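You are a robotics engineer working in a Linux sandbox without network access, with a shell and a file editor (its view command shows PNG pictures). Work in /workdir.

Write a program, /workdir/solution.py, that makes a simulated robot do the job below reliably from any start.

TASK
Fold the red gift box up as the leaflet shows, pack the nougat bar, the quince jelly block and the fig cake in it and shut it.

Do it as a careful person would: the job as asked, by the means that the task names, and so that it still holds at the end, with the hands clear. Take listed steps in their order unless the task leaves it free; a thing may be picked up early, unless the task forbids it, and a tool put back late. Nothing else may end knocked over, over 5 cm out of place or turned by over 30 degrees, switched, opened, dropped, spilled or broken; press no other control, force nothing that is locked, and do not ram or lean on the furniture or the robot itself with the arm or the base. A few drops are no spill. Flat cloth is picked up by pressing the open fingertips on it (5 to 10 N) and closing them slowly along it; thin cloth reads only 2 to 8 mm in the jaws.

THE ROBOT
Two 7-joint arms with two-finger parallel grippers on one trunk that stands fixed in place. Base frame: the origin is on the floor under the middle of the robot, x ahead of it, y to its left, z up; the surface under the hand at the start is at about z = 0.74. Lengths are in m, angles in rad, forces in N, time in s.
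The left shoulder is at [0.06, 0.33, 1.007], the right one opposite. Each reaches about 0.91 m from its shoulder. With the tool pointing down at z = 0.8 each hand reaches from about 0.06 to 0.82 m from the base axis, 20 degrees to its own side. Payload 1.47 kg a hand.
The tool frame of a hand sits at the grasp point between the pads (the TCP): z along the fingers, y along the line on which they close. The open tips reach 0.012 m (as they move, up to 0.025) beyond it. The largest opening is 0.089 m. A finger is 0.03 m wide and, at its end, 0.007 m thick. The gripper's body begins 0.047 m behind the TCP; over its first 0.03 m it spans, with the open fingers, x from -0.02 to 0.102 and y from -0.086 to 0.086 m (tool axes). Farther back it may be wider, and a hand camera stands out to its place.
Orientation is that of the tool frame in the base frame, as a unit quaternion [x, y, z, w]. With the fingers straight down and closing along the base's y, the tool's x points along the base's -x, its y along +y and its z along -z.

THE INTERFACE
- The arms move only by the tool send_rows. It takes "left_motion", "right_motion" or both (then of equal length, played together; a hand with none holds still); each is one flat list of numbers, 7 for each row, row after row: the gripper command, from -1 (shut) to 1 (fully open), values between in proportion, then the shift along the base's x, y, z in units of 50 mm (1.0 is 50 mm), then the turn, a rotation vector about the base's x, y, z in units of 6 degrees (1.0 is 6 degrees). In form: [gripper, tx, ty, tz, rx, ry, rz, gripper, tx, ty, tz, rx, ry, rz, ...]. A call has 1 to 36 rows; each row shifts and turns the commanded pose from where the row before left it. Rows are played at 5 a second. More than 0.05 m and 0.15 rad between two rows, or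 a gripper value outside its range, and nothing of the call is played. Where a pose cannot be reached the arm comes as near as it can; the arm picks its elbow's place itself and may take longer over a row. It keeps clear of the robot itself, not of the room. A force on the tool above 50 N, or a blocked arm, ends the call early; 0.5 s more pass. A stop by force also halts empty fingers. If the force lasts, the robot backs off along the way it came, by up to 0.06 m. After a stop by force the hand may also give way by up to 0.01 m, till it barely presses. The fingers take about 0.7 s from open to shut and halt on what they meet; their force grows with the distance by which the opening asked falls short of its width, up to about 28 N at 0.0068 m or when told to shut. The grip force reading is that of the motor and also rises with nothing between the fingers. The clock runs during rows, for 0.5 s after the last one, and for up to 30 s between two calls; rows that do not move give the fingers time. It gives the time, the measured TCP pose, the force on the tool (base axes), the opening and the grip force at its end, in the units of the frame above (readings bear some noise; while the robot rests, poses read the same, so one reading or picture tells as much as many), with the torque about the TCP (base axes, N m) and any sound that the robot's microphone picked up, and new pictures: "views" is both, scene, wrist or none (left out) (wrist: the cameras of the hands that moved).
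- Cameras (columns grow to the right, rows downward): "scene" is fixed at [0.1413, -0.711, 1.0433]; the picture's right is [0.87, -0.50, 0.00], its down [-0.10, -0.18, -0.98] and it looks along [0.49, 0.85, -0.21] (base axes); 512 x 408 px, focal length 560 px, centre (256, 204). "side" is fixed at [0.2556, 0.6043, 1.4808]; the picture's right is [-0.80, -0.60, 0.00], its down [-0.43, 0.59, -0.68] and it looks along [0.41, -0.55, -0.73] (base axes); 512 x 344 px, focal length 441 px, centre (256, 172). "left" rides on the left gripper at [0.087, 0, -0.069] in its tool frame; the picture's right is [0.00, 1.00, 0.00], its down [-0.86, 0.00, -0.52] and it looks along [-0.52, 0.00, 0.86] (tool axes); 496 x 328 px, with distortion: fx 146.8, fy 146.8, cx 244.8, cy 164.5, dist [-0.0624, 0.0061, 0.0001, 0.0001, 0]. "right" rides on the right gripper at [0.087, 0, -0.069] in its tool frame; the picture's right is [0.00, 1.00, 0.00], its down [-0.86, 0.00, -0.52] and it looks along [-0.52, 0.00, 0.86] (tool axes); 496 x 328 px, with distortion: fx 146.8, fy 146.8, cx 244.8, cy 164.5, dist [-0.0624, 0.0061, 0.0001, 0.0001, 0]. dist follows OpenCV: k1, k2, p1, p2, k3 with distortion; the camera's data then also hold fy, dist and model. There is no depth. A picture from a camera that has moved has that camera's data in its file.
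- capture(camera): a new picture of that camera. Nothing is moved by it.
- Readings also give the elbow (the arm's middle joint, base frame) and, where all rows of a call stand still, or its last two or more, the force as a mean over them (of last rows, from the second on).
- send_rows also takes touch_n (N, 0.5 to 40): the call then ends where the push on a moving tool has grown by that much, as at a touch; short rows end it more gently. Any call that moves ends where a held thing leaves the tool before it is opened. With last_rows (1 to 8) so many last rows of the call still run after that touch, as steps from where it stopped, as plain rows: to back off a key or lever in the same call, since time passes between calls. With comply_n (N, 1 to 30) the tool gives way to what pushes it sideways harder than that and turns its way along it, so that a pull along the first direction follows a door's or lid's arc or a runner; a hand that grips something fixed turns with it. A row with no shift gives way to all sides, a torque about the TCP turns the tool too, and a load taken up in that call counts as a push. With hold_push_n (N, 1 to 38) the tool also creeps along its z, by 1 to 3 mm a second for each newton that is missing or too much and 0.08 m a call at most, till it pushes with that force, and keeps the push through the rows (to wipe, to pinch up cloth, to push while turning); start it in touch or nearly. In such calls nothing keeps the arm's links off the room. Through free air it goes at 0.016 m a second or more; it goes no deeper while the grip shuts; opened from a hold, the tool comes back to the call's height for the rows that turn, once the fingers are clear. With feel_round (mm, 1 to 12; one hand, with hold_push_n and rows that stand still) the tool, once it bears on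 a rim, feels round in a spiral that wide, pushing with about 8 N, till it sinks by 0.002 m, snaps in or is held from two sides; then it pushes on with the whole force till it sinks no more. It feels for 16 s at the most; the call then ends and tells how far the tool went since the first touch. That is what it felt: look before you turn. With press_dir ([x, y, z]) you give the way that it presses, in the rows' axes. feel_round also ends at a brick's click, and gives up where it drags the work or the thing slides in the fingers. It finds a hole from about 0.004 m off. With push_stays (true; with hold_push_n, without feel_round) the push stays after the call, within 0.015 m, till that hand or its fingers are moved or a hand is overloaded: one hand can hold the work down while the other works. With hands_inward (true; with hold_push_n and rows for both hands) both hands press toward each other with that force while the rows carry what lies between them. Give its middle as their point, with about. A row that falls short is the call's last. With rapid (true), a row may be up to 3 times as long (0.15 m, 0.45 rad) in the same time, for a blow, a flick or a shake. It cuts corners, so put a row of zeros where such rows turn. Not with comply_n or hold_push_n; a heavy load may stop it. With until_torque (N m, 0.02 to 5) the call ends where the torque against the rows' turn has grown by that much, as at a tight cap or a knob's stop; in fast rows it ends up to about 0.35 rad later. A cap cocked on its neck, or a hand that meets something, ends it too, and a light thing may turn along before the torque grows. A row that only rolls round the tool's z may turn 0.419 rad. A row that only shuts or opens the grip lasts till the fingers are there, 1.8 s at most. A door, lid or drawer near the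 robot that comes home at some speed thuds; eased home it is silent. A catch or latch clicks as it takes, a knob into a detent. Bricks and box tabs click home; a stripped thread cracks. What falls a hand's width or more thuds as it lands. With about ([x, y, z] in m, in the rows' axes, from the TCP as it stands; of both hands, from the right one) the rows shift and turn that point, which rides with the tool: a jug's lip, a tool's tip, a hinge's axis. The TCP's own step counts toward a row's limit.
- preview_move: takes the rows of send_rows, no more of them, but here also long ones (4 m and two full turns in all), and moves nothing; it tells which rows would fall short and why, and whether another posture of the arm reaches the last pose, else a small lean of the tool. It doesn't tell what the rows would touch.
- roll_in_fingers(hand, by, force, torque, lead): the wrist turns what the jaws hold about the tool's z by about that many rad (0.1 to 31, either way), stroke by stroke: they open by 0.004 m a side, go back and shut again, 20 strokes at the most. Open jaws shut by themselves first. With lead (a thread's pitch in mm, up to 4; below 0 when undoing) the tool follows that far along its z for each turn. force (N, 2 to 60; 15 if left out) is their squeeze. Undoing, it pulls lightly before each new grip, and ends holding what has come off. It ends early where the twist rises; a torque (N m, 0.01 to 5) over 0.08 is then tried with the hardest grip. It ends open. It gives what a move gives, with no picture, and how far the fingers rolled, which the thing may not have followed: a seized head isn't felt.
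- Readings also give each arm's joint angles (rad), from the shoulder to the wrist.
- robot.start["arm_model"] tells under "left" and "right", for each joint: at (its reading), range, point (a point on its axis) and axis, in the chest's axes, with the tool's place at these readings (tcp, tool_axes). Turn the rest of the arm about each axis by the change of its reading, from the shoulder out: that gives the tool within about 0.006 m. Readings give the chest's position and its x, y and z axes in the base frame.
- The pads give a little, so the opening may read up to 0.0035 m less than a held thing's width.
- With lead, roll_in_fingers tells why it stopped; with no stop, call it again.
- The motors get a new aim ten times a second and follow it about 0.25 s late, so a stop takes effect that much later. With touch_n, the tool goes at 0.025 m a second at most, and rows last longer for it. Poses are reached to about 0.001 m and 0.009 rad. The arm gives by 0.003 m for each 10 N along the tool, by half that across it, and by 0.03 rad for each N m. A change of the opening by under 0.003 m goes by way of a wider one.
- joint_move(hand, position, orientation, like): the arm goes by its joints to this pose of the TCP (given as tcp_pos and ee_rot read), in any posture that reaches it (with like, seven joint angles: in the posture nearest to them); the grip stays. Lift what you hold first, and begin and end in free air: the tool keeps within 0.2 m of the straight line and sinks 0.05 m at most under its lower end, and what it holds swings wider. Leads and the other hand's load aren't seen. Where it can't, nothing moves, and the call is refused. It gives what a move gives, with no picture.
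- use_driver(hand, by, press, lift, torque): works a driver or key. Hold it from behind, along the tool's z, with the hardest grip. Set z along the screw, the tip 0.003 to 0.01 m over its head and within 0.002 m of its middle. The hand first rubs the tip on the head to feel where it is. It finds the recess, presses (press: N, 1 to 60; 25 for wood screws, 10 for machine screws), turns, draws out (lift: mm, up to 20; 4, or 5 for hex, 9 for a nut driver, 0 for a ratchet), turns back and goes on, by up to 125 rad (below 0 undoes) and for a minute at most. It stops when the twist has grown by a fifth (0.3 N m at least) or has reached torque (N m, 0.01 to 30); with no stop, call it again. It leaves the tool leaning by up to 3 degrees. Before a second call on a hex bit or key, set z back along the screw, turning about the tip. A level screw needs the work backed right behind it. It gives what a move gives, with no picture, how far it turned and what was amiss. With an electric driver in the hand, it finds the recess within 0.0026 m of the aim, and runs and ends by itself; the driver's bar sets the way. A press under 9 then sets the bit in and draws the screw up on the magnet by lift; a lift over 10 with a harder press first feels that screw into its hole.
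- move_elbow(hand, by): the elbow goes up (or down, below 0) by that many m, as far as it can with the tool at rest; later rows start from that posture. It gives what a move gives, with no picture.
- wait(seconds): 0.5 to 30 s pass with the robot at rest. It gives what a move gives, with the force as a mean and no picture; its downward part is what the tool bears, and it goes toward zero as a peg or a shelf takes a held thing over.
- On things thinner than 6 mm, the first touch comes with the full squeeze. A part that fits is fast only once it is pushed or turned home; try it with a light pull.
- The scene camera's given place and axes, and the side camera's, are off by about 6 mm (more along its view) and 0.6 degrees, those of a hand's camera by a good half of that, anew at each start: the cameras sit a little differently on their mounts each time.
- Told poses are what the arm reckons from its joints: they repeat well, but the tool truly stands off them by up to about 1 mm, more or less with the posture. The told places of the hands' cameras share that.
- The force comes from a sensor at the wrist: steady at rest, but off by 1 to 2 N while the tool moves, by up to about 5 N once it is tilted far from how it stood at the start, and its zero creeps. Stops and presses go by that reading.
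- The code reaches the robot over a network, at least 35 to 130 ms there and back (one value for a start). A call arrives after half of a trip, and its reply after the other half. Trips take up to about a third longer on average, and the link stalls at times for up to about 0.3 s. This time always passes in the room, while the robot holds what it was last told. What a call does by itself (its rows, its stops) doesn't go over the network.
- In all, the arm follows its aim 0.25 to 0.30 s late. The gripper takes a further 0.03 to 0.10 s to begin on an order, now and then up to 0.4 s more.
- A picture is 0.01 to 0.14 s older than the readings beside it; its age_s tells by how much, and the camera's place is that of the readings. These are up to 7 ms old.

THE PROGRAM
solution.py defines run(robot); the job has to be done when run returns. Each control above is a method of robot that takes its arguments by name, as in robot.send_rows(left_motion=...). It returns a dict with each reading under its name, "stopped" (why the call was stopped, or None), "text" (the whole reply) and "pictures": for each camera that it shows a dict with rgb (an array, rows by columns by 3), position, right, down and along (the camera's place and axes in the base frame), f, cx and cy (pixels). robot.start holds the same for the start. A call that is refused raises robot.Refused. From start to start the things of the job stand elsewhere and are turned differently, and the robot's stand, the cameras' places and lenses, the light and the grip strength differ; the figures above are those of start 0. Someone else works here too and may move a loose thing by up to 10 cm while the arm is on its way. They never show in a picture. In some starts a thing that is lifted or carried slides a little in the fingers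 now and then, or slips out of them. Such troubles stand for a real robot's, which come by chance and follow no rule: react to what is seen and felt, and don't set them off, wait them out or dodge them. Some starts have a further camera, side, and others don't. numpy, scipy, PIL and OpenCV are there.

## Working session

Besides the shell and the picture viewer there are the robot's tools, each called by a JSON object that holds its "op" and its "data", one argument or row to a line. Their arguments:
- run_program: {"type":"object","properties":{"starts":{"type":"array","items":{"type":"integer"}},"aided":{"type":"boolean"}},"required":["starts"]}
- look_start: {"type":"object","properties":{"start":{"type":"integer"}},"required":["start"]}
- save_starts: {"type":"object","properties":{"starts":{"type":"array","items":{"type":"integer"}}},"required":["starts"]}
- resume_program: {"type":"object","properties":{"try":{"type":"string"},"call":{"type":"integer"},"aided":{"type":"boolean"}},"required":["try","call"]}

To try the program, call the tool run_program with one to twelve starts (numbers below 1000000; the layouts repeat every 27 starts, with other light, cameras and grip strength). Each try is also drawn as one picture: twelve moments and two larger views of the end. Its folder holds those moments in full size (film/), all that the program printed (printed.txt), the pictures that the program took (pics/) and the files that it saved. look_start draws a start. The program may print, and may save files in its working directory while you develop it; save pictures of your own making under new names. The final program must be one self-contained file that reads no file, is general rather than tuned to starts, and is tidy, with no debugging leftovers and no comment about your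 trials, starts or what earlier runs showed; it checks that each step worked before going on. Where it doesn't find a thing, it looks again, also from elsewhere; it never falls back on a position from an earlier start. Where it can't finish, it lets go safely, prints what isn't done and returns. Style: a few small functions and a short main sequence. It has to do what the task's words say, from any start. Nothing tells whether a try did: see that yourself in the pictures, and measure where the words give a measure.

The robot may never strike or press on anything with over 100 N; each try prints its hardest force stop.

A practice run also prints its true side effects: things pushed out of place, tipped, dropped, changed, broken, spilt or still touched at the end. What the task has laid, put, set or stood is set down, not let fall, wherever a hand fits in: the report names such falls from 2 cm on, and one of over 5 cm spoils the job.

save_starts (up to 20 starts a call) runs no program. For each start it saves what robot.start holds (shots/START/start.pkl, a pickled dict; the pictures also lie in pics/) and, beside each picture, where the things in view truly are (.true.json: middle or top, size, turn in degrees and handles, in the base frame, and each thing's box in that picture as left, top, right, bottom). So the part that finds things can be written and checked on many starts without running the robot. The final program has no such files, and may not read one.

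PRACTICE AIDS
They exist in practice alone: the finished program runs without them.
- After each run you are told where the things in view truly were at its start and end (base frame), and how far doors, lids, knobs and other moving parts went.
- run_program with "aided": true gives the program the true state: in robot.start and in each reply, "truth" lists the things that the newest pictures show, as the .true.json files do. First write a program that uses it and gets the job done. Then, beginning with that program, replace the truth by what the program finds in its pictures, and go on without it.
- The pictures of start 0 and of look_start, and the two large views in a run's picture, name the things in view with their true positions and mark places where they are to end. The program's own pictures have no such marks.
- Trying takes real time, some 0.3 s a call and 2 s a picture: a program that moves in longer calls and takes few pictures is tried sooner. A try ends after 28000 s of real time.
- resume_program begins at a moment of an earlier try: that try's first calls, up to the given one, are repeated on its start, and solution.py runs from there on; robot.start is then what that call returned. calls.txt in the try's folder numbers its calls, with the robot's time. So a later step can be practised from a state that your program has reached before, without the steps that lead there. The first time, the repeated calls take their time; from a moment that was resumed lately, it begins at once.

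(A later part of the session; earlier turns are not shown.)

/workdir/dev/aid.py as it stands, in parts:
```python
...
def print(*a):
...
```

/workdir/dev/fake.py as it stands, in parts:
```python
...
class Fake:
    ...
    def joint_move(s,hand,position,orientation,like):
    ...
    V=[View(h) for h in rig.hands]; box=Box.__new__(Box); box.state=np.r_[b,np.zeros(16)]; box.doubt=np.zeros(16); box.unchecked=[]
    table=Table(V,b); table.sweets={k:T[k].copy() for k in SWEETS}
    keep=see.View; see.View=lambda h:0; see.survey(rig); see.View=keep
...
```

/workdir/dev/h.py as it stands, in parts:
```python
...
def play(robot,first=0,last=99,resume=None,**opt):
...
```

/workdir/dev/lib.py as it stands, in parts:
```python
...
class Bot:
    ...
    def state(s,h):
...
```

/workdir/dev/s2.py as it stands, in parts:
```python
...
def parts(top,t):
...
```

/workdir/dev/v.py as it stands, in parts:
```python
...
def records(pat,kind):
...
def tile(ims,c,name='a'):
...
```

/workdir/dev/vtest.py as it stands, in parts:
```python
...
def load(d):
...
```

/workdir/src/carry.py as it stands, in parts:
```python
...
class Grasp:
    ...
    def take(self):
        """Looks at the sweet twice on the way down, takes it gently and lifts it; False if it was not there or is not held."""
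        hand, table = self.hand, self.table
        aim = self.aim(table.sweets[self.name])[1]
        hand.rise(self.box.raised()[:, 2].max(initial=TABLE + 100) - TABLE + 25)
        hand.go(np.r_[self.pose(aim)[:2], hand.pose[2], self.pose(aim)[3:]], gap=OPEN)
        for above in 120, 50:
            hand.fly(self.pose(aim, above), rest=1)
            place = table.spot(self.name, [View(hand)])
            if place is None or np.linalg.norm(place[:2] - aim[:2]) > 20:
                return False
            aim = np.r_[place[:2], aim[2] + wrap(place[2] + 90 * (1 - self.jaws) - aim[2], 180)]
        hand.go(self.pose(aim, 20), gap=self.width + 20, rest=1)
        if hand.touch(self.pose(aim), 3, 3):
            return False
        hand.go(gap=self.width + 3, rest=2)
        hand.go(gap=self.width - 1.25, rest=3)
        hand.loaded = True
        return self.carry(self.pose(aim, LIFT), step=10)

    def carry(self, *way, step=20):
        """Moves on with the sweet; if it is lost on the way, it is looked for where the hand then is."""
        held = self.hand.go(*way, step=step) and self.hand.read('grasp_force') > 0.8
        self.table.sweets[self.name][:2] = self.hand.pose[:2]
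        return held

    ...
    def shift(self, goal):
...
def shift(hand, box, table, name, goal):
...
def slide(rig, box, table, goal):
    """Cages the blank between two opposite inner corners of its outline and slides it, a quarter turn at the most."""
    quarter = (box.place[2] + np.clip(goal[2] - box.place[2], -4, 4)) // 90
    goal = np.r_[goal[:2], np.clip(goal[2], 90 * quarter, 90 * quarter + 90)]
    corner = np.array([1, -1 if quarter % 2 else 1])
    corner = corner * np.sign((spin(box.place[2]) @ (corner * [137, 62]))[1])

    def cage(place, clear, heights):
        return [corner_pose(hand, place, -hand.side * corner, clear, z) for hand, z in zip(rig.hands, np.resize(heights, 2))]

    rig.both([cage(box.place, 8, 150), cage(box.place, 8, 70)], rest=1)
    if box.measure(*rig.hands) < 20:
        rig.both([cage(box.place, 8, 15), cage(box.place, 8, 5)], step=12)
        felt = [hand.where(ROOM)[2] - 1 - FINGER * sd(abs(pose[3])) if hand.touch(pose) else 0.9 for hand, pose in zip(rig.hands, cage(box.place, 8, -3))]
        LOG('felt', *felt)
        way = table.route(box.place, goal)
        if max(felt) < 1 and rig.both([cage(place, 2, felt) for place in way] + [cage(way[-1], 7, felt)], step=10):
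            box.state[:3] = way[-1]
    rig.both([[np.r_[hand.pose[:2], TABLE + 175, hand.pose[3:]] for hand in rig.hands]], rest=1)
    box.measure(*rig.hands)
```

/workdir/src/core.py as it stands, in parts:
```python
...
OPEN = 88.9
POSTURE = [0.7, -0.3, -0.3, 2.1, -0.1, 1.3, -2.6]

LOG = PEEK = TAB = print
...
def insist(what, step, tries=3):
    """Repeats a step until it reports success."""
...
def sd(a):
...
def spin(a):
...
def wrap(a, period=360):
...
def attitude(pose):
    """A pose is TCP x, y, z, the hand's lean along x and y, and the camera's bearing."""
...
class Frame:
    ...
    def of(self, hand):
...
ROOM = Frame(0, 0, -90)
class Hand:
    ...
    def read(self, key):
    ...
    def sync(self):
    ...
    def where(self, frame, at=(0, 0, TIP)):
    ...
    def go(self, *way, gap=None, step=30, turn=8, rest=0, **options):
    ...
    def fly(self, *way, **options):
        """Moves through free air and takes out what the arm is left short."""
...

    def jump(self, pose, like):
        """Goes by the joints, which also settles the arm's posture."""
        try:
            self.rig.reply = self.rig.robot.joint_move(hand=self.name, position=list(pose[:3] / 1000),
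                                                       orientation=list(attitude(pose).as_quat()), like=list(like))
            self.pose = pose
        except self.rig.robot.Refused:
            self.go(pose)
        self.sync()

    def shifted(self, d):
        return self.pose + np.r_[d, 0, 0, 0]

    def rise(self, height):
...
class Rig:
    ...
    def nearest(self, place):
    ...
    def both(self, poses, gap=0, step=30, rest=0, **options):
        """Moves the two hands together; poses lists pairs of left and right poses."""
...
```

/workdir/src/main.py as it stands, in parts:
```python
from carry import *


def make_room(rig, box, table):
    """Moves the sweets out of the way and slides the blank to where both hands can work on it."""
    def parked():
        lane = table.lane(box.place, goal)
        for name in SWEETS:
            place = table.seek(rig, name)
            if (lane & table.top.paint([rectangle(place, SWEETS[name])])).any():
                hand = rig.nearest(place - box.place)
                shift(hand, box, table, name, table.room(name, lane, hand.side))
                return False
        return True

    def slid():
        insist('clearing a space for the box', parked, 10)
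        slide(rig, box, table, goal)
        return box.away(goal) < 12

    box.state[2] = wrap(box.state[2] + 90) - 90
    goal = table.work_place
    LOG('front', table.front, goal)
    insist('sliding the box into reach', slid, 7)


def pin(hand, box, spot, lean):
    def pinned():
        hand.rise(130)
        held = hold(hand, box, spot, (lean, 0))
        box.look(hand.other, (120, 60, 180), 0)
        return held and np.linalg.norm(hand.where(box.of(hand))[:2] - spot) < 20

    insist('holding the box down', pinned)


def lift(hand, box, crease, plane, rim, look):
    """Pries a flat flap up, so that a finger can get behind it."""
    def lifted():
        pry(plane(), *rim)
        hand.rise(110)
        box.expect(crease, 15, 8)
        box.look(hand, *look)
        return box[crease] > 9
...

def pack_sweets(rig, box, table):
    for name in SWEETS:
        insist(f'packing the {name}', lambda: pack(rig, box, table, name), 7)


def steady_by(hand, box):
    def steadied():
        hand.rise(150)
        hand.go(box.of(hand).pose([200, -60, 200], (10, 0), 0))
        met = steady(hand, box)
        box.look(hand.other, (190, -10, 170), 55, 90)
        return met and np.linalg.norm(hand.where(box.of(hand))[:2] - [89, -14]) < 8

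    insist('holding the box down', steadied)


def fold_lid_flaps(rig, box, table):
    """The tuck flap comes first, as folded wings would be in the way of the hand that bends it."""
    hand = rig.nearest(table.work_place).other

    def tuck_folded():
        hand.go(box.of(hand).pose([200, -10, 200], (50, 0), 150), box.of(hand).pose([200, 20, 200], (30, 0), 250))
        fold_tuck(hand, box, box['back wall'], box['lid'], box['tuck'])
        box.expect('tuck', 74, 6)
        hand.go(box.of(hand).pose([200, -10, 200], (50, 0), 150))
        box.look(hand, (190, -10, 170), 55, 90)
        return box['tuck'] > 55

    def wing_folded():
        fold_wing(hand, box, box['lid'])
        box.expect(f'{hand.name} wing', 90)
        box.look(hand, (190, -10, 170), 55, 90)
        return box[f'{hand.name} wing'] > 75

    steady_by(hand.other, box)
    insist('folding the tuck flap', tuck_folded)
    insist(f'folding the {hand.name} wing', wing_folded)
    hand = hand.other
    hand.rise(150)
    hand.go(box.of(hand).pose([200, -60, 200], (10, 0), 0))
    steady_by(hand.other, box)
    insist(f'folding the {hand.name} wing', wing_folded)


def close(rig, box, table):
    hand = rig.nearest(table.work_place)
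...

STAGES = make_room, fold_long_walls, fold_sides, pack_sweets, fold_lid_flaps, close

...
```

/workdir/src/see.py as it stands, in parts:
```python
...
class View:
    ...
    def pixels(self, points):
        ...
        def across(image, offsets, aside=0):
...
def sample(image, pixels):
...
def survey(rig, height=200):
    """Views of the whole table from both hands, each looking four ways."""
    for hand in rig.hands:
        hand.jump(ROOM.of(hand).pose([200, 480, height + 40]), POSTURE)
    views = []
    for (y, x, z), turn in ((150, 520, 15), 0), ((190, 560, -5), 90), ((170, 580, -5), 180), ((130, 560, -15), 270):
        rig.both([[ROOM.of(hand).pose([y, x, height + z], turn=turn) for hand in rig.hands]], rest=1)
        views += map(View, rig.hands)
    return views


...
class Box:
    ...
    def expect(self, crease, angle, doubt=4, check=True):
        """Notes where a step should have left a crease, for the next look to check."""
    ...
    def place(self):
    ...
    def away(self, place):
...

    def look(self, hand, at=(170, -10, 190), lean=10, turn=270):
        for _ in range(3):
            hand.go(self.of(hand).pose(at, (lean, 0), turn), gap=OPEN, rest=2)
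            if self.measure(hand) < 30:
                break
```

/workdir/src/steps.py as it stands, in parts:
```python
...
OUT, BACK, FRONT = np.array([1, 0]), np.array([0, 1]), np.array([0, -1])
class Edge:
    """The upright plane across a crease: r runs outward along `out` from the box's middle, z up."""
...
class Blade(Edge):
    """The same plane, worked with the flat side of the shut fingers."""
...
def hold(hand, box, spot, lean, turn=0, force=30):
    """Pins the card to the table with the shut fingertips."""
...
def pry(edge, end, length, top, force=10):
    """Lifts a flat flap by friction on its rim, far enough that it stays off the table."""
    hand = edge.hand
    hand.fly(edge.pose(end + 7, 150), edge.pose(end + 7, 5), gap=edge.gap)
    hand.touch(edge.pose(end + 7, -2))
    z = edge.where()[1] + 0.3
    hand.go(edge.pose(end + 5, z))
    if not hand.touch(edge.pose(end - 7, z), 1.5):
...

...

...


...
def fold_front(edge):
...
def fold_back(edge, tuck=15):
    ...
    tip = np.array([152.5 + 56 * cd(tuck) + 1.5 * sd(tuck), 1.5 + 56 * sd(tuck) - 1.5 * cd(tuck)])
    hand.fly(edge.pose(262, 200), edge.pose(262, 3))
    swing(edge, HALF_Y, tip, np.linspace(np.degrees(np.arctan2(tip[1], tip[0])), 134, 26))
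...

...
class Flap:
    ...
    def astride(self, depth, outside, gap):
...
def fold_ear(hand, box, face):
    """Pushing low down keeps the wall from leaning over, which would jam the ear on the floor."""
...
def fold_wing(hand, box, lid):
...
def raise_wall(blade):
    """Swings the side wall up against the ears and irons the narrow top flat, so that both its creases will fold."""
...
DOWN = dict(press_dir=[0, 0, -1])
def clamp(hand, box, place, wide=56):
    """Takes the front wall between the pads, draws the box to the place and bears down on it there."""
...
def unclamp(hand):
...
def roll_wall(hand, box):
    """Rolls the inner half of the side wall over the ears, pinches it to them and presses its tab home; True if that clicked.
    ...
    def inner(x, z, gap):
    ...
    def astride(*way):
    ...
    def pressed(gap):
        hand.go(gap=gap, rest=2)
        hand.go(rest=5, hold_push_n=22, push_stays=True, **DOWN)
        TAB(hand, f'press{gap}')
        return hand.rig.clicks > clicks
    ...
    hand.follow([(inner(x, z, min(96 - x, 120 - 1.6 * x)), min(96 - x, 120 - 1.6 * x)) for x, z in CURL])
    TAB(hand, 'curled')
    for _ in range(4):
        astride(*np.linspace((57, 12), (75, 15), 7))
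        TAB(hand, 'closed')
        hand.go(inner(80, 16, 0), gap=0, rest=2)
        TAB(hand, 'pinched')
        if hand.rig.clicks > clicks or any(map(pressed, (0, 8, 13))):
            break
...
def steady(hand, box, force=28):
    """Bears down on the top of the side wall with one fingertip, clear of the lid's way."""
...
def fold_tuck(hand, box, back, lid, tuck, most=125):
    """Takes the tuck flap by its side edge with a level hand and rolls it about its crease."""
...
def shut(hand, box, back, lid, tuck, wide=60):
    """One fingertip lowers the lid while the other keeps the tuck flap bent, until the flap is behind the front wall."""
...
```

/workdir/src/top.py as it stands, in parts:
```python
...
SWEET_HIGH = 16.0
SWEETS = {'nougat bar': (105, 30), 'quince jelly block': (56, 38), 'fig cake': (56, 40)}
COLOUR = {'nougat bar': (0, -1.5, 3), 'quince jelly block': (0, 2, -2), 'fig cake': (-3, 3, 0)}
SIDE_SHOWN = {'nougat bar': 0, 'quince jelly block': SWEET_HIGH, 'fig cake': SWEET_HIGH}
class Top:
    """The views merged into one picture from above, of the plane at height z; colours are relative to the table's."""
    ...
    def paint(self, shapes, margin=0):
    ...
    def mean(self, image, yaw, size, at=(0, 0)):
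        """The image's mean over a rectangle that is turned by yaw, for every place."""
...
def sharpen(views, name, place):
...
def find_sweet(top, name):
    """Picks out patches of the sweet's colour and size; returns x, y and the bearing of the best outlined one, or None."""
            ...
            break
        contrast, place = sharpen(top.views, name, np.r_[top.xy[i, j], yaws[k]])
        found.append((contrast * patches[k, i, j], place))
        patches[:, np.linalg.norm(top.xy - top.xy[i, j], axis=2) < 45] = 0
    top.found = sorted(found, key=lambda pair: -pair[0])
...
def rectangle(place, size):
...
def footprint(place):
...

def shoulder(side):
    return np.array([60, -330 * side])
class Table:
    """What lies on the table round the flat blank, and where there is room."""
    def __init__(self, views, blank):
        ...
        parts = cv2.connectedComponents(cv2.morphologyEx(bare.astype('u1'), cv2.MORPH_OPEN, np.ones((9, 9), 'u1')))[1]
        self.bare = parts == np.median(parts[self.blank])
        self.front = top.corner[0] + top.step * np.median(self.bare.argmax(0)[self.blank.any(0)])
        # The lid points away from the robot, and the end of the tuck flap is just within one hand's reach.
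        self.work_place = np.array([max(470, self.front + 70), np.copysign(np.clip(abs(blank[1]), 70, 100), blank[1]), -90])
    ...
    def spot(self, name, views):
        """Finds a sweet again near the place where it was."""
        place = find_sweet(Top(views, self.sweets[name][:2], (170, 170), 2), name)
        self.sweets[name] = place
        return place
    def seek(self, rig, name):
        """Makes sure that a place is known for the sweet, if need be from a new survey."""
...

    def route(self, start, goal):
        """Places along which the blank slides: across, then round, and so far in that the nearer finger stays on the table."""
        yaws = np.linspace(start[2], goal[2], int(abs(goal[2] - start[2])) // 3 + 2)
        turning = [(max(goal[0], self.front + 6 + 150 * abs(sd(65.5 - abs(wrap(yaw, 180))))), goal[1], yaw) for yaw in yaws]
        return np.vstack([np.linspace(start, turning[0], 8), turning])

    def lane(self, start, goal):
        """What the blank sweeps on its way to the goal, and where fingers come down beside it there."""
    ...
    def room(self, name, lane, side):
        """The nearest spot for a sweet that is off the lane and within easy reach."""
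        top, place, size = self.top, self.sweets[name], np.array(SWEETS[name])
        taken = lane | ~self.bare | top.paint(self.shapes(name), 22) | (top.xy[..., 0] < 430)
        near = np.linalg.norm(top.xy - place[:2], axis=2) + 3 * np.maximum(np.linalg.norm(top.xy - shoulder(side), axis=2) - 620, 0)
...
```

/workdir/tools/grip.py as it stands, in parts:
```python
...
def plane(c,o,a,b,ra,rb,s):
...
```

View /workdir/view/a.png

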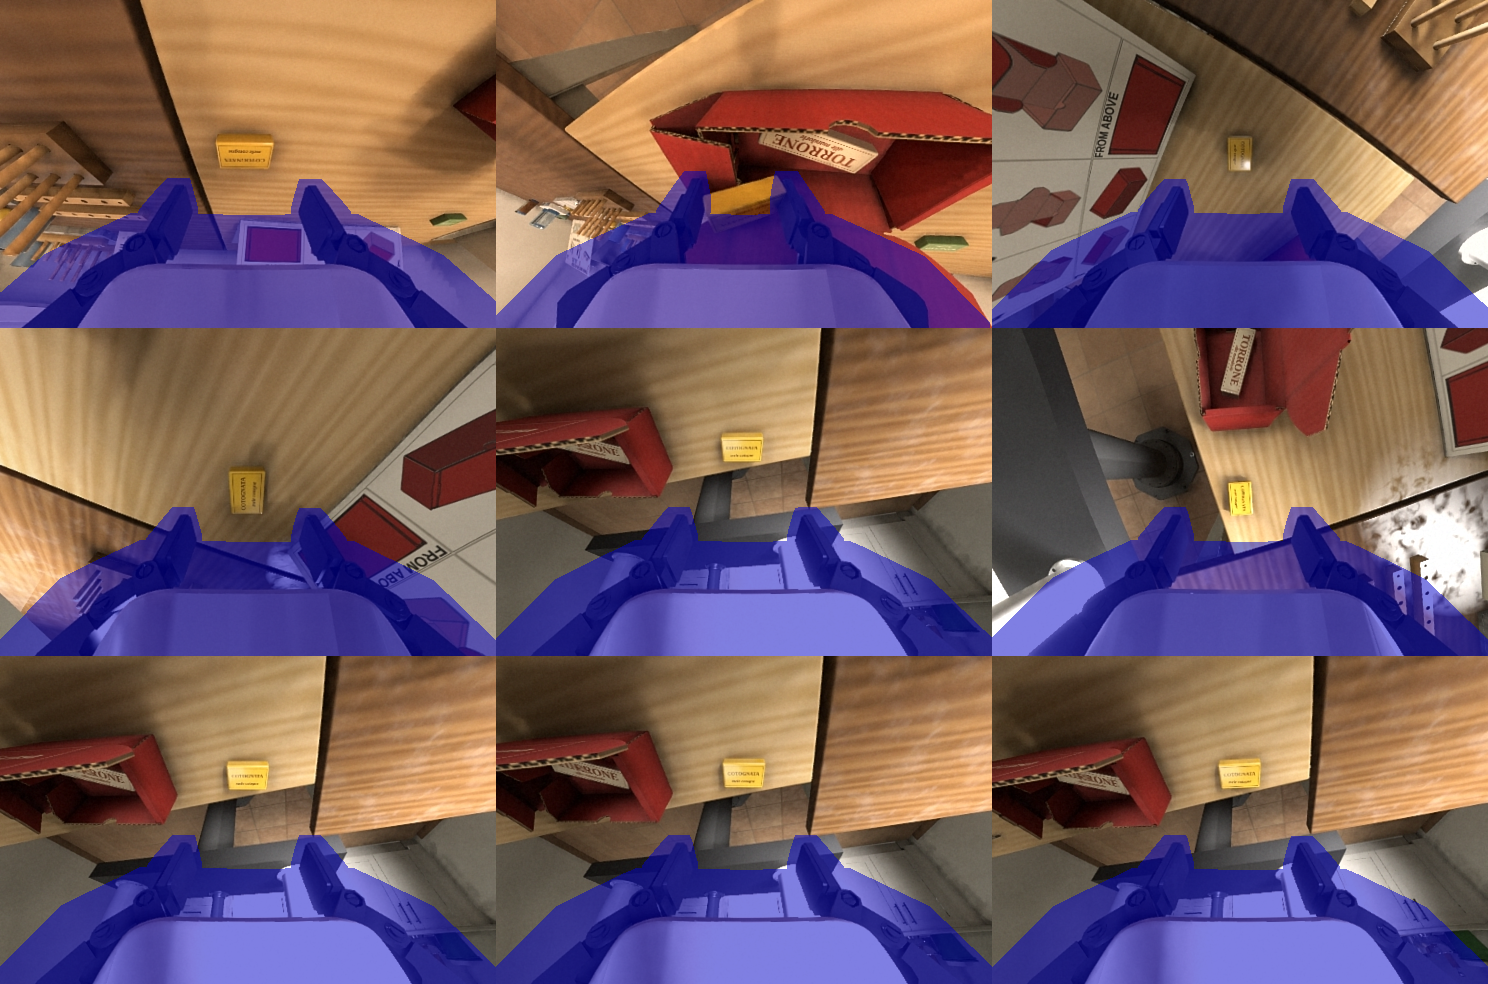

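```bash
cd /workdir/dev && cat > otest.py <<'E'
from v import *
import top as TP
R=[r for p in ('04[7-9]','05[01]') for r in records(p,'sweet') if r[5] is not None]
def make(mode,k=6,st=90,inner=1.0):
    def oc(views,name,places):
        corners = rectangle(np.zeros(3), SWEETS[name])
        points = np.vstack([np.linspace(a, b, 10)[1:-1] for a, b in zip(corners, np.roll(corners, -1, 0))]) @ [1, 1j]
        turn = np.exp(1j * np.radians(places[:, 2:]))
        points, out = places[:, :2] @ [[1], [1j]] + turn * points, turn * np.repeat([1, -1j, -1, 1j], 8)
        total, count = 0, 0
        for view in views:
            near = ((view.place[:2] @ [1, 1j] - points) / out).real > 0
            z = TABLE + SWEET_HIGH - near * SIDE_SHOWN[name]
            step = out * max(1.2*90/st if mode[-1]=='f' else 2, np.linalg.norm(view.place - [*places[0, :2], TABLE]) / st)
            a, b = (view.pixels(np.dstack([p.real, p.imag, z])) for p in (points - step*inner, points + step))
            d=np.log(sample(view.rgb, a) + 15) - np.log(sample(view.rgb, b) + 15)
            if mode[0]=='s': ch=np.tanh(d@COLOUR[name])
            elif mode[0]=='u':
                m=d.reshape(-1,4,8,3).mean(2); m=m-m.mean(2,keepdims=True)*.7; ch=np.repeat(np.tanh(k*np.linalg.norm(m,axis=2)),8,1)
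            elif mode[0]=='m': ch=np.tanh(np.maximum(d@COLOUR[name],d.mean(2)*k))
            elif mode[0]=='a': ch=np.tanh(np.maximum(d@COLOUR[name],0)+np.maximum(d.mean(2)*k,0)*(name[0]!='f'))
            elif mode[0]=='c': ch=np.tanh(d@(np.array(COLOUR[name])+k/3*(name[0]=='q')))
            clear = sample(view.clear, b)
            total, count = total + (ch * clear).reshape(-1, 4, 8).sum(2), count + clear.reshape(-1, 4, 8).sum(2)
        sides = (total + 0.3) / (count + 1.5)
        return (sides.mean(1) + sides.min(1)) / 2
    return oc
rng=np.random.default_rng(0); P=[r[5]+rng.uniform(-1,1,3)*[4,4,6] for r in R]
for mode,k,st in [('s',0,90),('u',4,90),('uf',4,150),('m',1.5,90),('m',3,90),('mf',2,150),('c',1,90),('c',2,90),('cf',2,150),('sf',0,150)]:
    TP.outline_contrast=make(mode,k,st); E={n:[] for n in SWEETS}
    for r,p in zip(R,P):
        if r[0].startswith('051') and r[1] in (325,312,303) : continue
        s,q=TP.sharpen(r[2],r[3],p); t=r[5]; E[r[3]].append((np.hypot(*(q-t)[:2]),abs(wrap(q[2]-t[2],180)),s))
    print(mode,k,st,*[f"{n[:3]} n{len(e)} d{np.median(e[:,0]):.1f}/{np.sort(e[:,0])[-3]:.1f}/{e[:,0].max():.1f} a{np.median(e[:,1]):.1f}/{np.sort(e[:,1])[-3]:.1f}/{e[:,1].max():.0f} s{e[:,2].min():.2f}/{np.median(e[:,2]):.2f}" for n,e in ((n,np.array(e)) for n,e in E.items()) if len(e)>2],sep=' | ')
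E
time python3 otest.py
```

```text
s | 0 | 90 | nou n20 d1.3/2.0/2.4 a0.7/1.3/2 s0.42/0.68 | qui n35 d1.3/2.8/3.6 a0.7/4.3/5 s0.32/0.58
u | 4 | 90 | nou n20 d1.3/2.0/2.5 a0.7/1.2/2 s0.42/0.71 | qui n35 d1.4/2.1/2.8 a0.8/2.9/6 s0.64/0.79
uf | 4 | 150 | nou n20 d1.0/1.5/1.6 a0.4/1.0/1 s0.41/0.56 | qui n35 d1.1/2.2/2.6 a1.0/3.6/7 s0.46/0.66
m | 1.5 | 90 | nou n20 d1.3/2.0/2.4 a0.7/1.3/2 s0.42/0.68 | qui n35 d1.3/1.9/2.0 a0.6/1.8/5 s0.44/0.61
m | 3 | 90 | nou n20 d1.3/2.2/2.4 a0.7/1.2/2 s0.43/0.72 | qui n35 d1.1/1.9/2.1 a0.7/2.1/5 s0.46/0.65
mf | 2 | 150 | nou n20 d0.9/1.5/1.9 a0.3/1.0/1 s0.41/0.53 | qui n35 d1.0/2.1/2.6 a1.1/2.6/7 s0.31/0.47
c | 1 | 90 | nou n20 d1.3/2.0/2.4 a0.7/1.3/2 s0.42/0.68 | qui n35 d1.0/1.3/1.5 a0.5/1.5/3 s0.39/0.65
c | 2 | 90 | nou n20 d1.3/2.0/2.4 a0.7/1.3/2 s0.42/0.68 | qui n35 d0.9/1.7/1.8 a0.8/2.9/5 s0.34/0.64
cf | 2 | 150 | nou n20 d0.9/1.5/1.8 a0.3/1.0/1 s0.41/0.53 | qui n35 d0.9/1.7/1.7 a0.6/3.2/4 s0.22/0.50
sf | 0 | 150 | nou n20 d0.9/1.5/1.8 a0.3/1.0/1 s0.41/0.53 | qui n35 d1.7/2.6/3.9 a0.8/4.2/6 s0.26/0.43
real	0m9.690s
user	0m8.471s
sys	0m1.412s
```

```bash
cd /workdir/dev && cat > otest2.py <<'E'
from v import *
import top as TP
TP.COLOUR['quince jelly block']=(0.33,2.33,-1.67)
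R=[r for p in ('04[7-9]','05[01]') for r in records(p,'sweet') if r[5] is not None]
rng=np.random.default_rng(0); F={n:[] for n in SWEETS}; G={n:[] for n in SWEETS}
for run,k,V,name,prior,t in R:
    if run.startswith('051') and k in (325,312,303): continue
    G[name].append(sharpen(V,name,t+rng.uniform(-1,1,3)*[4,4,6])[0])
    for other in SWEETS:
        for _ in range(2):
            a=rng.uniform(0,360); F[other].append(sharpen(V,other,t+np.r_[spin(a)@[rng.uniform(50,100),0],rng.uniform(0,180)])[0])
    if name[0]=='q' and run[-1]!='4':
        top=Top(V,t[:2],(60,60),2); m=top.paint([rectangle(t,(44,26))]); o=top.paint([rectangle(t,(110,100))])&~top.paint([rectangle(t,(80,70))])
        print(run,k,*[f'{np.median(x[m]):.2f}/{np.median(x[o]):.2f}' for x in (top.yellow,top.warm,top.log[...,1])])
for n in SWEETS: print(n,'true',np.round(np.sort(G[n])[:5],2),'false',np.round(np.sort(F[n])[-8:],2))
E
python3 otest2.py
```

```text
050_start9 309 0.60/-0.04 0.04/-0.01 0.11/0.02
050_start9 312 0.45/-0.05 0.03/-0.02 -0.00/-0.08
050_start9 326 0.41/-0.09 -0.07/-0.04 0.39/0.30
050_start9 328 0.52/-0.09 -0.05/-0.04 0.39/0.27
051_start0 19 0.59/-0.01 0.04/0.00 0.14/-0.01
051_start0 22 0.58/-0.01 0.05/0.01 -0.01/-0.08
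051_start0 311 0.60/-0.00 0.05/0.01 0.06/-0.07
051_start0 313 0.61/0.00 0.04/0.02 0.05/-0.16
051_start2 335 0.44/-0.00 0.06/0.02 -0.04/-0.14
051_start2 360 0.73/0.00 0.06/0.02 0.12/-0.05
051_start2 363 0.63/0.01 0.05/0.02 0.14/-0.09
051_start2 379 0.40/-0.03 -0.02/-0.01 0.61/0.29
051_start2 403 0.62/-0.03 -0.12/-0.01 0.74/0.51
051_start2 405 0.71/-0.00 -0.06/0.00 0.69/0.43
051_start2 420 0.40/-0.03 -0.03/-0.01 0.65/0.34
051_start2 444 0.39/-0.03 -0.02/-0.01 0.62/0.31
051_start2 468 0.33/-0.03 -0.03/-0.01 0.65/0.33
nougat bar true [0.42 0.54 0.55 0.6  0.64] false [0.26 0.26 0.26 0.28 0.28 0.29 0.29 0.71]
quince jelly block true [0.39 0.42 0.43 0.44 0.45] false [0.18 0.2  0.2  0.2  0.2  0.22 0.23 0.23]
fig cake true [0.41 0.51] false [0.16 0.16 0.16 0.19 0.19 0.2  0.2  0.2 ]
```

```bash
cd /workdir/dev && ls /tmp/S046.pkl; cat > ftest.py <<'E'
from v import *
S=list(pickle.load(open('/tmp/S046.pkl','rb')))+list(records('04[7-9]','survey'))+list(records('05','survey'))
ims=[]
for d,_,V,T in S:
    b=T['red gift box']; top=Top(V,(390,b[1]),(70,280),2,0)
    g=np.clip(top.log[2:,:,1]-top.log[:-2,:,1],-.3,.3); g=np.median(g,1)
    k=np.argsort(-g); far=[i for i in k if abs(i-k[0])>4][0]
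    print(d,top.xy[k[0]+1,0,0],round(g[k[0]],2),round(g[far],2))
E
python3 ftest.py
```

```text
/tmp/S046.pkl
046_start1 354.0 0.02 0.02
046_start10 354.0 0.3 0.03
046_start2 402.0 0.3 0.03
046_start4 352.0 0.3 0.01
046_start8 352.0 0.3 0.01
046_start9 352.0 0.3 0.01
047_start10 354.0 0.3 0.03
047_start9 352.0 0.3 0.01
050_start9 352.0 0.3 0.01
051_start0 402.0 0.3 0.01
051_start1 354.0 0.02 0.02
051_start2 402.0 0.3 0.03
051_start4 352.0 0.3 0.01
```

```bash
cd /workdir/dev && cat > ftest.py <<'E'
from v import *
S=list(pickle.load(open('/tmp/S046.pkl','rb')))+list(records('051','survey'))
ims=[]
for d,_,V,T in S:
    b=T['red gift box']; top=Top(V,(390,b[1]),(70,280),2,0)
    g=np.median(np.abs(top.log[2:]-top.log[:-2]).sum(2),1)
    k=np.argsort(-g); far=[i for i in k if abs(i-k[0])>4][0]
    print(d,top.xy[k[0]+1,0,0],round(g[k[0]],2),round(g[far],2))
    ims.append(np.clip(np.exp(top.log)*[200,150,90],0,255).astype('u1')[::-1,::-1,::-1])
tile([cv2.resize(i,None,fx=2,fy=2) for i in ims],2)
E
python3 ftest.py
```

```text
046_start1 354.0 0.09 0.08
046_start10 354.0 0.99 0.16
046_start2 402.0 1.69 0.21
046_start4 352.0 1.66 0.14
046_start8 352.0 1.4 0.16
046_start9 352.0 1.15 0.15
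051_start0 402.0 0.9 0.19
051_start1 354.0 0.09 0.08
051_start2 402.0 1.73 0.21
051_start4 352.0 1.69 0.14
```

View /workdir/view/a.png

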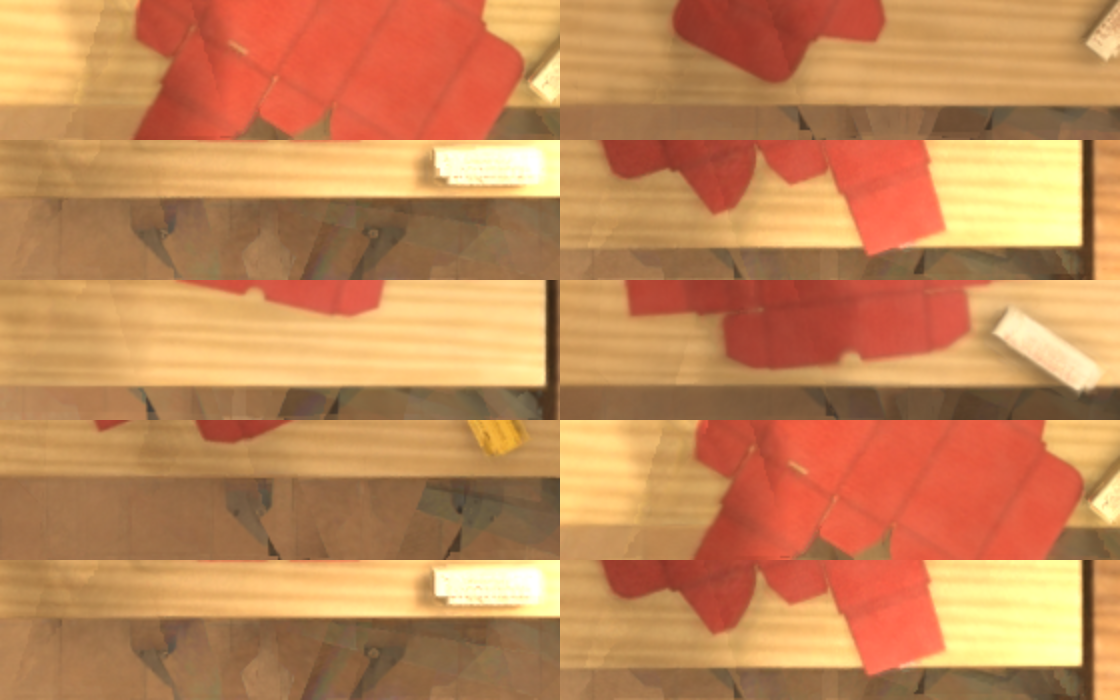

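```bash
cd /workdir && python3 - <<'E'
def sub(f,*pairs):
    s=open(f).read()
    for a,b in pairs:
        assert s.count(a)==1,(f,a,s.count(a)); s=s.replace(a,b)
    open(f,'w').write(s)
def cut(f,a,b,new):
    s=open(f).read(); i=s.index(a); j=s.index(b,i) if b else len(s); open(f,'w').write(s[:i]+new+s[j:])
open('dev/ed.py','w').write('''def sub(f,*pairs):
    s=open(f).read()
    for a,b in pairs:
        assert s.count(a)==1,(f,a,s.count(a)); s=s.replace(a,b)
    open(f,'w').write(s)
def cut(f,a,b,new):
    s=open(f).read(); i=s.index(a); j=s.index(b,i) if b else len(s); open(f,'w').write(s[:i]+new+s[j:])
''')
sub('src/core.py',("POSTURE = [0.7, -0.3, -0.3, 2.1, -0.1, 1.3, -2.6]","POSTURE = [0.4, 0.0, 0.0, 2.1, 0.0, 1.2, -2.7]"))
cut('src/core.py',"    def jump(self","    def shifted",'''    def jump(self, pose):
        """Goes by the joints, into the arm's usual posture."""
        like = POSTURE[:6] + [POSTURE[6] + np.radians(self.side * (180 - pose[5]))]
        try:
            self.rig.reply = self.rig.robot.joint_move(hand=self.name, position=list(pose[:3] / 1000),
                                                       orientation=list(attitude(pose).as_quat()), like=like)
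            self.pose = pose
        except self.rig.robot.Refused:
            self.go(pose)
        self.sync()

    def settle(self, pose, **options):
        """Goes to a place in free air and turns there by the joints, which keeps the arm's posture from winding up."""
        self.go(np.r_[pose[:5], self.pose[5]], **options)
        self.jump(pose)

''')
sub('src/see.py',("hand.jump(ROOM.of(hand).pose([200, 480, height + 40]), POSTURE)","hand.jump(ROOM.of(hand).pose([200, 480, height + 40]))"),
 ("    def look(self, hand,","    def ready(self, hand, turn=270):\n        hand.settle(self.of(hand).pose([200, -30, 200], turn=turn))\n\n    def look(self, hand,"))
sub('src/top.py',("'quince jelly block': (0, 2, -2)","'quince jelly block': (0.3, 2.3, -1.7)"),
 ("        contrast, place = sharpen(top.views, name, np.r_[top.xy[i, j], yaws[k]])\n        found.append((contrast * patches[k, i, j], place))\n",
  "        for yaw in yaws[k], yaws[k] + 90:\n            contrast, place = sharpen(top.views, name, np.r_[top.xy[i, j], yaw])\n            found.append((contrast * patches[k, i, j], place))\n"),
 ("""        place = find_sweet(Top(views, self.sweets[name][:2], (170, 170), 2), name)
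""","""        contrast, place = sharpen(views, name, self.sweets[name])
        if contrast < 0.38:
            place = find_sweet(Top(views, self.sweets[name][:2], (170, 170), 2), name)
"""),
 ("""        self.bare = parts == np.median(parts[self.blank])
        self.front = top.corner[0] + top.step * np.median(self.bare.argmax(0)[self.blank.any(0)])
""","""        self.front = front_edge(views, blank)
        self.bare = (parts == np.median(parts[self.blank])) & (top.xy[..., 0] > self.front)
"""),
 ("def shoulder(side):",'''def front_edge(views, blank):
    """The x at which the table's top begins."""
    top = Top(views, (blank[0] - 170, blank[1]), (150, 280), 2, 0)
    steps = np.ma.array(np.abs(top.log[2:] - top.log[:-2]).sum(2), mask=top.paint(footprint(blank), 10)[1:-1])
    return top.xy[1 + np.ma.median(steps, 1).argmax(), 0, 0]


def shoulder(side):'''))
cut('src/top.py',"    def route(self","    def lane(",'''    def route(self, start, goal):
        """Places along which the blank slides: so far in that the nearer finger stays on the table, round, and across."""
        yaws = np.linspace(start[2], goal[2], int(abs(goal[2] - start[2])) // 3 + 2)
        turning = [(max(goal[0], self.front + 6 + 150 * abs(sd(65.5 - abs(wrap(yaw, 180))))), start[1], yaw) for yaw in yaws]
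        return np.vstack([np.linspace(start, turning[0], 4), turning, np.linspace(turning[-1], goal, 4)])

''')
sub('src/top.py',("(top.xy[..., 0] < 430)","(top.xy[..., 0] < max(self.front + 15, 400))"))
sub('src/carry.py',
 ("        hand.go(np.r_[self.pose(aim)[:2], hand.pose[2], self.pose(aim)[3:]], gap=OPEN)\n","        hand.settle(np.r_[self.pose(aim)[:2], hand.pose[2], self.pose(aim)[3:]], gap=OPEN)\n"),
 ("""        hand.go(gap=self.width + 3, rest=2)
        hand.go(gap=self.width - 1.25, rest=3)
""","""        for gap in self.width + np.arange(3.5, -1.4, -1.2):
            hand.go(gap=gap, rest=3)
            if hand.read('grasp_force') > 1.8:
                break
"""),
 ("        self.table.sweets[self.name][:2] = self.hand.pose[:2]\n","        self.table.sweets[self.name] = np.r_[self.hand.pose[:2], self.hand.pose[5] + 90 * (1 - self.jaws)]\n"),
 ("""    rig.both([cage(box.place, 8, 150), cage(box.place, 8, 70)], rest=1)
""","""    above = cage(box.place, 8, 150)
    rig.both([[np.r_[pose[:5], hand.pose[5]] for hand, pose in zip(rig.hands, above)]])
    for hand, pose in zip(rig.hands, above):
        hand.jump(pose)
    rig.both([cage(box.place, 8, 70)], rest=1)
"""),
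 ("""    goal = np.r_[goal[:2], np.clip(goal[2], 90 * quarter, 90 * quarter + 90)]
""","""    yaw = np.clip(goal[2], 90 * quarter, 90 * quarter + 90)
    goal = goal if yaw == goal[2] else table.route(box.place, np.r_[goal[:2], yaw])[-4]
"""))
sub('src/steps.py',("hand.fly(edge.pose(262, 200), edge.pose(262, 3))","hand.fly(edge.pose(262, 90), edge.pose(262, 3))"),
 ("hand.fly(edge.pose(end + 7, 150), edge.pose(end + 7, 5), gap=edge.gap)","hand.fly(edge.pose(end + 7, 120), edge.pose(end + 7, 5), gap=edge.gap)"),
 ("""        hand.go(gap=gap, rest=2)
        hand.go(rest=5, hold_push_n=22, push_stays=True, **DOWN)
        TAB""","""        hand.go(inner(80, 14, 0), gap=gap, rest=2)
        hand.go(rest=6, hold_push_n=22, push_stays=True, **DOWN)
        TAB"""),
 ("astride(*np.linspace((57, 12), (75, 15), 7))\n        TAB(hand, 'closed')\n        hand.go(inner(80, 16, 0), gap=0, rest=2)","astride(*np.linspace((57, 12), (75, 13.5), 7))\n        hand.go(inner(80, 14, 0), gap=0, rest=2)"),
 ("    TAB(hand, 'curled')\n    for _ in range(4):","    for _ in range(3):"),
 ("any(map(pressed, (0, 8, 13)))","any(map(pressed, (8, 11, 5, 14)))"))
cut('src/main.py',"def make_room","def pack_sweets",'''def make_room(rig, box, table):
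    """Moves the sweets out of the way and slides the blank to where both hands can work on it."""
    def park(name):
        for _ in range(4):
            place, lane = table.seek(rig, name), table.lane(box.place, goal)
            hand = rig.nearest(place - box.place)
            spot = table.room(name, lane, hand.side)
            if not (lane & table.top.paint([rectangle(place, SWEETS[name])])).any() or np.linalg.norm((spot - place)[:2]) < 8:
                break
            shift(hand, box, table, name, spot)

    def slid():
        for name in SWEETS:
            park(name)
        slide(rig, box, table, goal)
        return box.away(goal) < 12

    box.state[2] = wrap(box.state[2] + 90) - 90
    goal = table.work_place
    LOG('front', table.front, goal)
    insist('sliding the box into reach', slid, 7)


def pin(hand, box, spot, lean):
    """Holds the card down, and has the other hand look whether it is held at the right spot."""
    hand.rise(130)
    held = hold(hand, box, spot, (lean, 0))
    box.look(hand.other, (120, 60, 180), 0)
    return held and np.linalg.norm(hand.where(box.of(hand))[:2] - spot) < 20


def lift(hand, box, crease, plane, rim, look):
    """Pries a flat flap up, so that a finger can get behind it."""
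    def lifted():
        pry(plane(), *rim)
        hand.rise(110)
        box.expect(crease, 15, 8)
        box.look(hand, *look)
        return box[crease] > 9

    insist(f'lifting the {crease}', lifted, 4)


def fold_long_walls(rig, box, table):
    hand = rig.nearest(table.work_place)
    holder = hand.other

    def base_held():
        if box.away(table.work_place) > 20:
            holder.rise(170)
            make_room(rig, box, table)
        box.ready(hand)
        box.ready(holder, 0)
        return pin(holder, box, (10, 30), 38) and box.away(table.work_place) <= 20

    def front_stands():
        fold_front(Edge(hand, box, FRONT, 35))
        box.expect('front wall', 82)
        box.ready(hand)
        insist('holding the box down', lambda: pin(holder, box, (122, 0), 47))
        return box['front wall'] > 70

    def back_stands():
        fold_back(Edge(hand, box, BACK, 10), box['tuck'])
        box.expect('back wall', 86)
        box.expect('lid', 8, 4, False)
        box.look(hand, (180, 20, 250))
        return box['back wall'] > 72

    insist('holding the box down', base_held)
    lift(hand, box, 'tuck', lambda: Edge(hand, box, BACK, 20), (255, 56, 52), ((110, 130, 160), 0))
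    lift(hand, box, 'front wall', lambda: Edge(hand, box, FRONT, 32), (108.7, 62, 50, 11), ((110, -20, 160), 0))
    insist('folding the front wall up', front_stands)
    insist('folding the back wall up', back_stands)
    holder.rise(150)


def clamp_by(hand, box, table):
    def clamped():
        box.look(hand, (170, -50, 200))
        return clamp(hand, box, table.work_place - [15, 0, 0])

    box.ready(hand.other)
    box.ready(hand)
    insist('holding the box by its front wall', clamped)
    box.expect('front wall', 87, 2, False)
    box.look(hand.other)


def fold_ears(hand, box):
    def folded():
        fold_ear(hand, box, face)
        box.expect(ear, 93)
        box.look(hand, (170, 0, 120), 60, 90)
        return box[ear] > 70

    box.ready(hand, 90)
    for face, ear in (-1, f'{hand.name} front ear'), (1, f'{hand.name} back ear'):
        insist(f'folding the {ear} in', folded)


def fold_side(hand, box):
    box.ready(hand)
    lift(hand, box, f'{hand.name} inner wall', lambda: Blade(hand, box, OUT, -15), (215, 66, 52), ())
    raise_wall(Blade(hand, box, OUT, -15))
    box.ready(hand, 0)
    insist(f'locking the {hand.name} side wall', lambda: roll_wall(hand, box), 2)
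    for crease in 'outer wall', 'wall top', 'inner wall':
        box.expect(f'{hand.name} {crease}', 90, 1, False)


def fold_sides(rig, box, table):
    """All four ears go in before a side is locked, as a locked side leaves the long walls no play."""
    hand = rig.nearest(table.work_place)
    clamp_by(hand.other, box, table)
    fold_ears(hand, box)
    unclamp(hand.other)
    clamp_by(hand, box, table)
    fold_ears(hand.other, box)
    fold_side(hand.other, box)
    unclamp(hand)
    clamp_by(hand.other, box, table)
    fold_side(hand, box)
    unclamp(hand.other)
    box.ready(hand.other)
    box.ready(hand)
    box.look(hand)


''')
cut('src/main.py',"def steady_by","STAGES =",'''def steady_by(hand, box):
    def steadied():
        hand.rise(150)
        box.ready(hand, 0)
        met = steady(hand, box)
        box.look(hand.other, *SIDE_VIEW)
        return met and np.linalg.norm(hand.where(box.of(hand))[:2] - [89, -14]) < 8

    hand.other.rise(150)
    box.ready(hand.other, 90)
    insist('holding the box down', steadied)


def fold_lid_flaps(rig, box, table):
    """The tuck flap comes first, as folded wings would be in the way of the hand that bends it."""
    hand = rig.nearest(table.work_place).other

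    def tuck_folded():
        box.ready(hand, 250)
        fold_tuck(hand, box, box['back wall'], box['lid'], box['tuck'])
        box.expect('tuck', 74, 6)
        box.ready(hand, 90)
        box.look(hand, *SIDE_VIEW)
        return box['tuck'] > 55

    def wing_folded():
        fold_wing(hand, box, box['lid'])
        box.expect(f'{hand.name} wing', 90)
        box.look(hand, *SIDE_VIEW)
        return box[f'{hand.name} wing'] > 75

    steady_by(hand.other, box)
    insist('folding the tuck flap', tuck_folded)
    insist(f'folding the {hand.name} wing', wing_folded)
    steady_by(hand, box)
    hand = hand.other
    insist(f'folding the {hand.name} wing', wing_folded)


def close(rig, box, table):
    hand = rig.nearest(table.work_place)
    box.ready(hand)
    shut(hand, box, box['back wall'], box['lid'], box['tuck'])
    hand.other.rise(170)
    box.expect('lid', 90)
    box.expect('tuck', 88, 1, False)
    box.look(hand)


''')
sub('src/main.py',("from carry import *\n","from carry import *\n\nSIDE_VIEW = (190, -10, 170), 55, 90\n"))
sub('dev/fake.py',("table=Table(V,b);","top.front_edge=lambda *a:402 if n in (0,2,3,11,15,17,18,26) else 353; table=Table(V,b);"))
E
cd dev; V=1 python3 fake.py 0 2>&1 | cut -c1-110 | grep -E "^0|JUMP.* e|roll_wall|j[1-7]:|fold_back|fold_ear$|clamp$|hold$|fold_tuck|fold_wing$|shut|Error|line" | head -70
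```

```text
0 [572  85 -66] 896 357 {'fold_back': 704, 'shut': 709} 402 nr1 qr5 fl13
   l JUMP 0.4 -0.1 -0.1 2.1 -0.0 1.2 -2.8 e14
   l JUMP 0.2 0.2 -0.1 1.9 0.0 1.0 1.7 e2
   l back_stands/fold_back 0.4 1.0 -0.1 1.1 0.1 1.1 1.9 
   l fold_back/swing 0.6 -0.2 0.1 2.5 0.1 0.9 2.2 
   l back_stands/fold_back 0.5 0.7 -0.1 1.5 0.2 1.4 1.9 
   l fold_back/overfold 0.5 0.7 -0.1 1.6 0.3 1.4 1.9 
   l back_stands/fold_back 0.4 0.7 -0.1 0.9 0.1 1.7 1.9 
   l fold_ear/approach -1.3 0.6 1.0 2.6 0.9 0.7 -3.1 e15 j7:0.00
   l folded/fold_ear -1.1 0.6 0.9 2.5 0.9 0.7 -2.6  j7:0.01
   l JUMP 0.3 -0.3 -0.2 2.4 -0.1 1.1 1.7 e65
   l JUMP 0.3 -0.3 -0.2 2.4 -0.1 1.1 -3.0  j7:0.09
   l fold_side/roll_wall -1.6 -0.4 2.0 2.7 -0.6 -0.2 -2.0  j7:0.11
   l roll_wall/astride -1.6 -0.4 2.0 2.7 -0.6 -0.3 -2.0 
   l fold_side/roll_wall -0.4 -0.2 0.8 2.7 -0.5 0.1 -2.3 
   l fold_sides 0.1 -0.3 -0.0 2.4 -0.0 1.1 -3.0  j7:0.04
   l JUMP -0.2 0.8 0.4 1.0 -0.3 1.1 -3.0 e17 j7:0.01
   l pack/take -0.2 1.0 0.3 1.2 -0.4 0.7 -3.0  j7:0.02
   l take/carry -0.2 0.9 0.4 1.2 -0.4 0.8 -3.0  j7:0.07
   l lay_in/carry -2.1 -0.3 2.7 2.4 -0.5 0.5 -2.1  j7:0.00
   l JUMP 0.3 -0.3 -0.2 2.4 -0.1 1.1 -3.0 e130 j7:0.09
   l steadied/steady 1.8 -0.5 -1.7 2.6 -0.0 0.5 -3.1  j7:0.00
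   l fold_lid_flaps/steady_by 1.0 -0.5 -0.8 2.4 -0.4 1.2 -2.7  j7:0.01
   l JUMP 0.3 -0.3 -0.2 2.4 -0.1 1.1 -1.4 e12
   l close/shut 0.8 -0.1 -0.2 2.3 -0.0 0.9 2.2 
   r JUMP 0.4 -0.1 -0.1 2.1 -0.0 1.2 -2.8 e87
   r pin/hold -0.1 0.8 0.8 2.1 0.3 0.2 -3.0  j7:0.01
   r front_stands/pin -0.3 0.5 0.9 2.1 0.4 0.4 -2.9  j7:0.03
   r pin/hold -0.8 1.0 1.1 2.4 -0.1 0.1 -3.1  j7:0.00
   r fold_long_walls -1.1 0.8 1.5 2.4 -0.0 0.4 -2.9  j7:0.02
   r JUMP 0.5 -0.1 0.1 2.2 0.0 1.1 2.1 e57
   r fold_ear/approach -0.9 1.1 1.3 2.6 1.1 0.0 -3.1 e15 j7:0.00
   r folded/fold_ear -0.8 0.9 1.2 2.4 1.2 0.2 -2.6  j7:0.01
   r folded/fold_ear -0.7 0.9 1.0 2.2 1.0 0.4 -2.4  j2:0.01
   r JUMP 0.5 -0.1 0.1 2.2 0.0 1.1 2.1 e85
   r fold_side/roll_wall 0.4 0.4 0.3 2.2 -1.3 0.5 -1.2 
   r roll_wall/astride 0.4 0.4 0.3 2.2 -1.3 0.5 -1.2 
   r fold_side/roll_wall 0.3 0.2 0.4 2.3 -1.0 0.5 -1.6 
   r tuck_folded/fold_tuck 0.3 0.5 -0.3 2.3 1.6 1.7 -1.0 
   r steadied/steady 2.7 -0.4 -2.1 2.4 0.3 0.3 -2.9  j7:0.00
   r close 2.2 -0.1 -1.6 2.3 0.6 0.6 -3.0  j7:0.03
```

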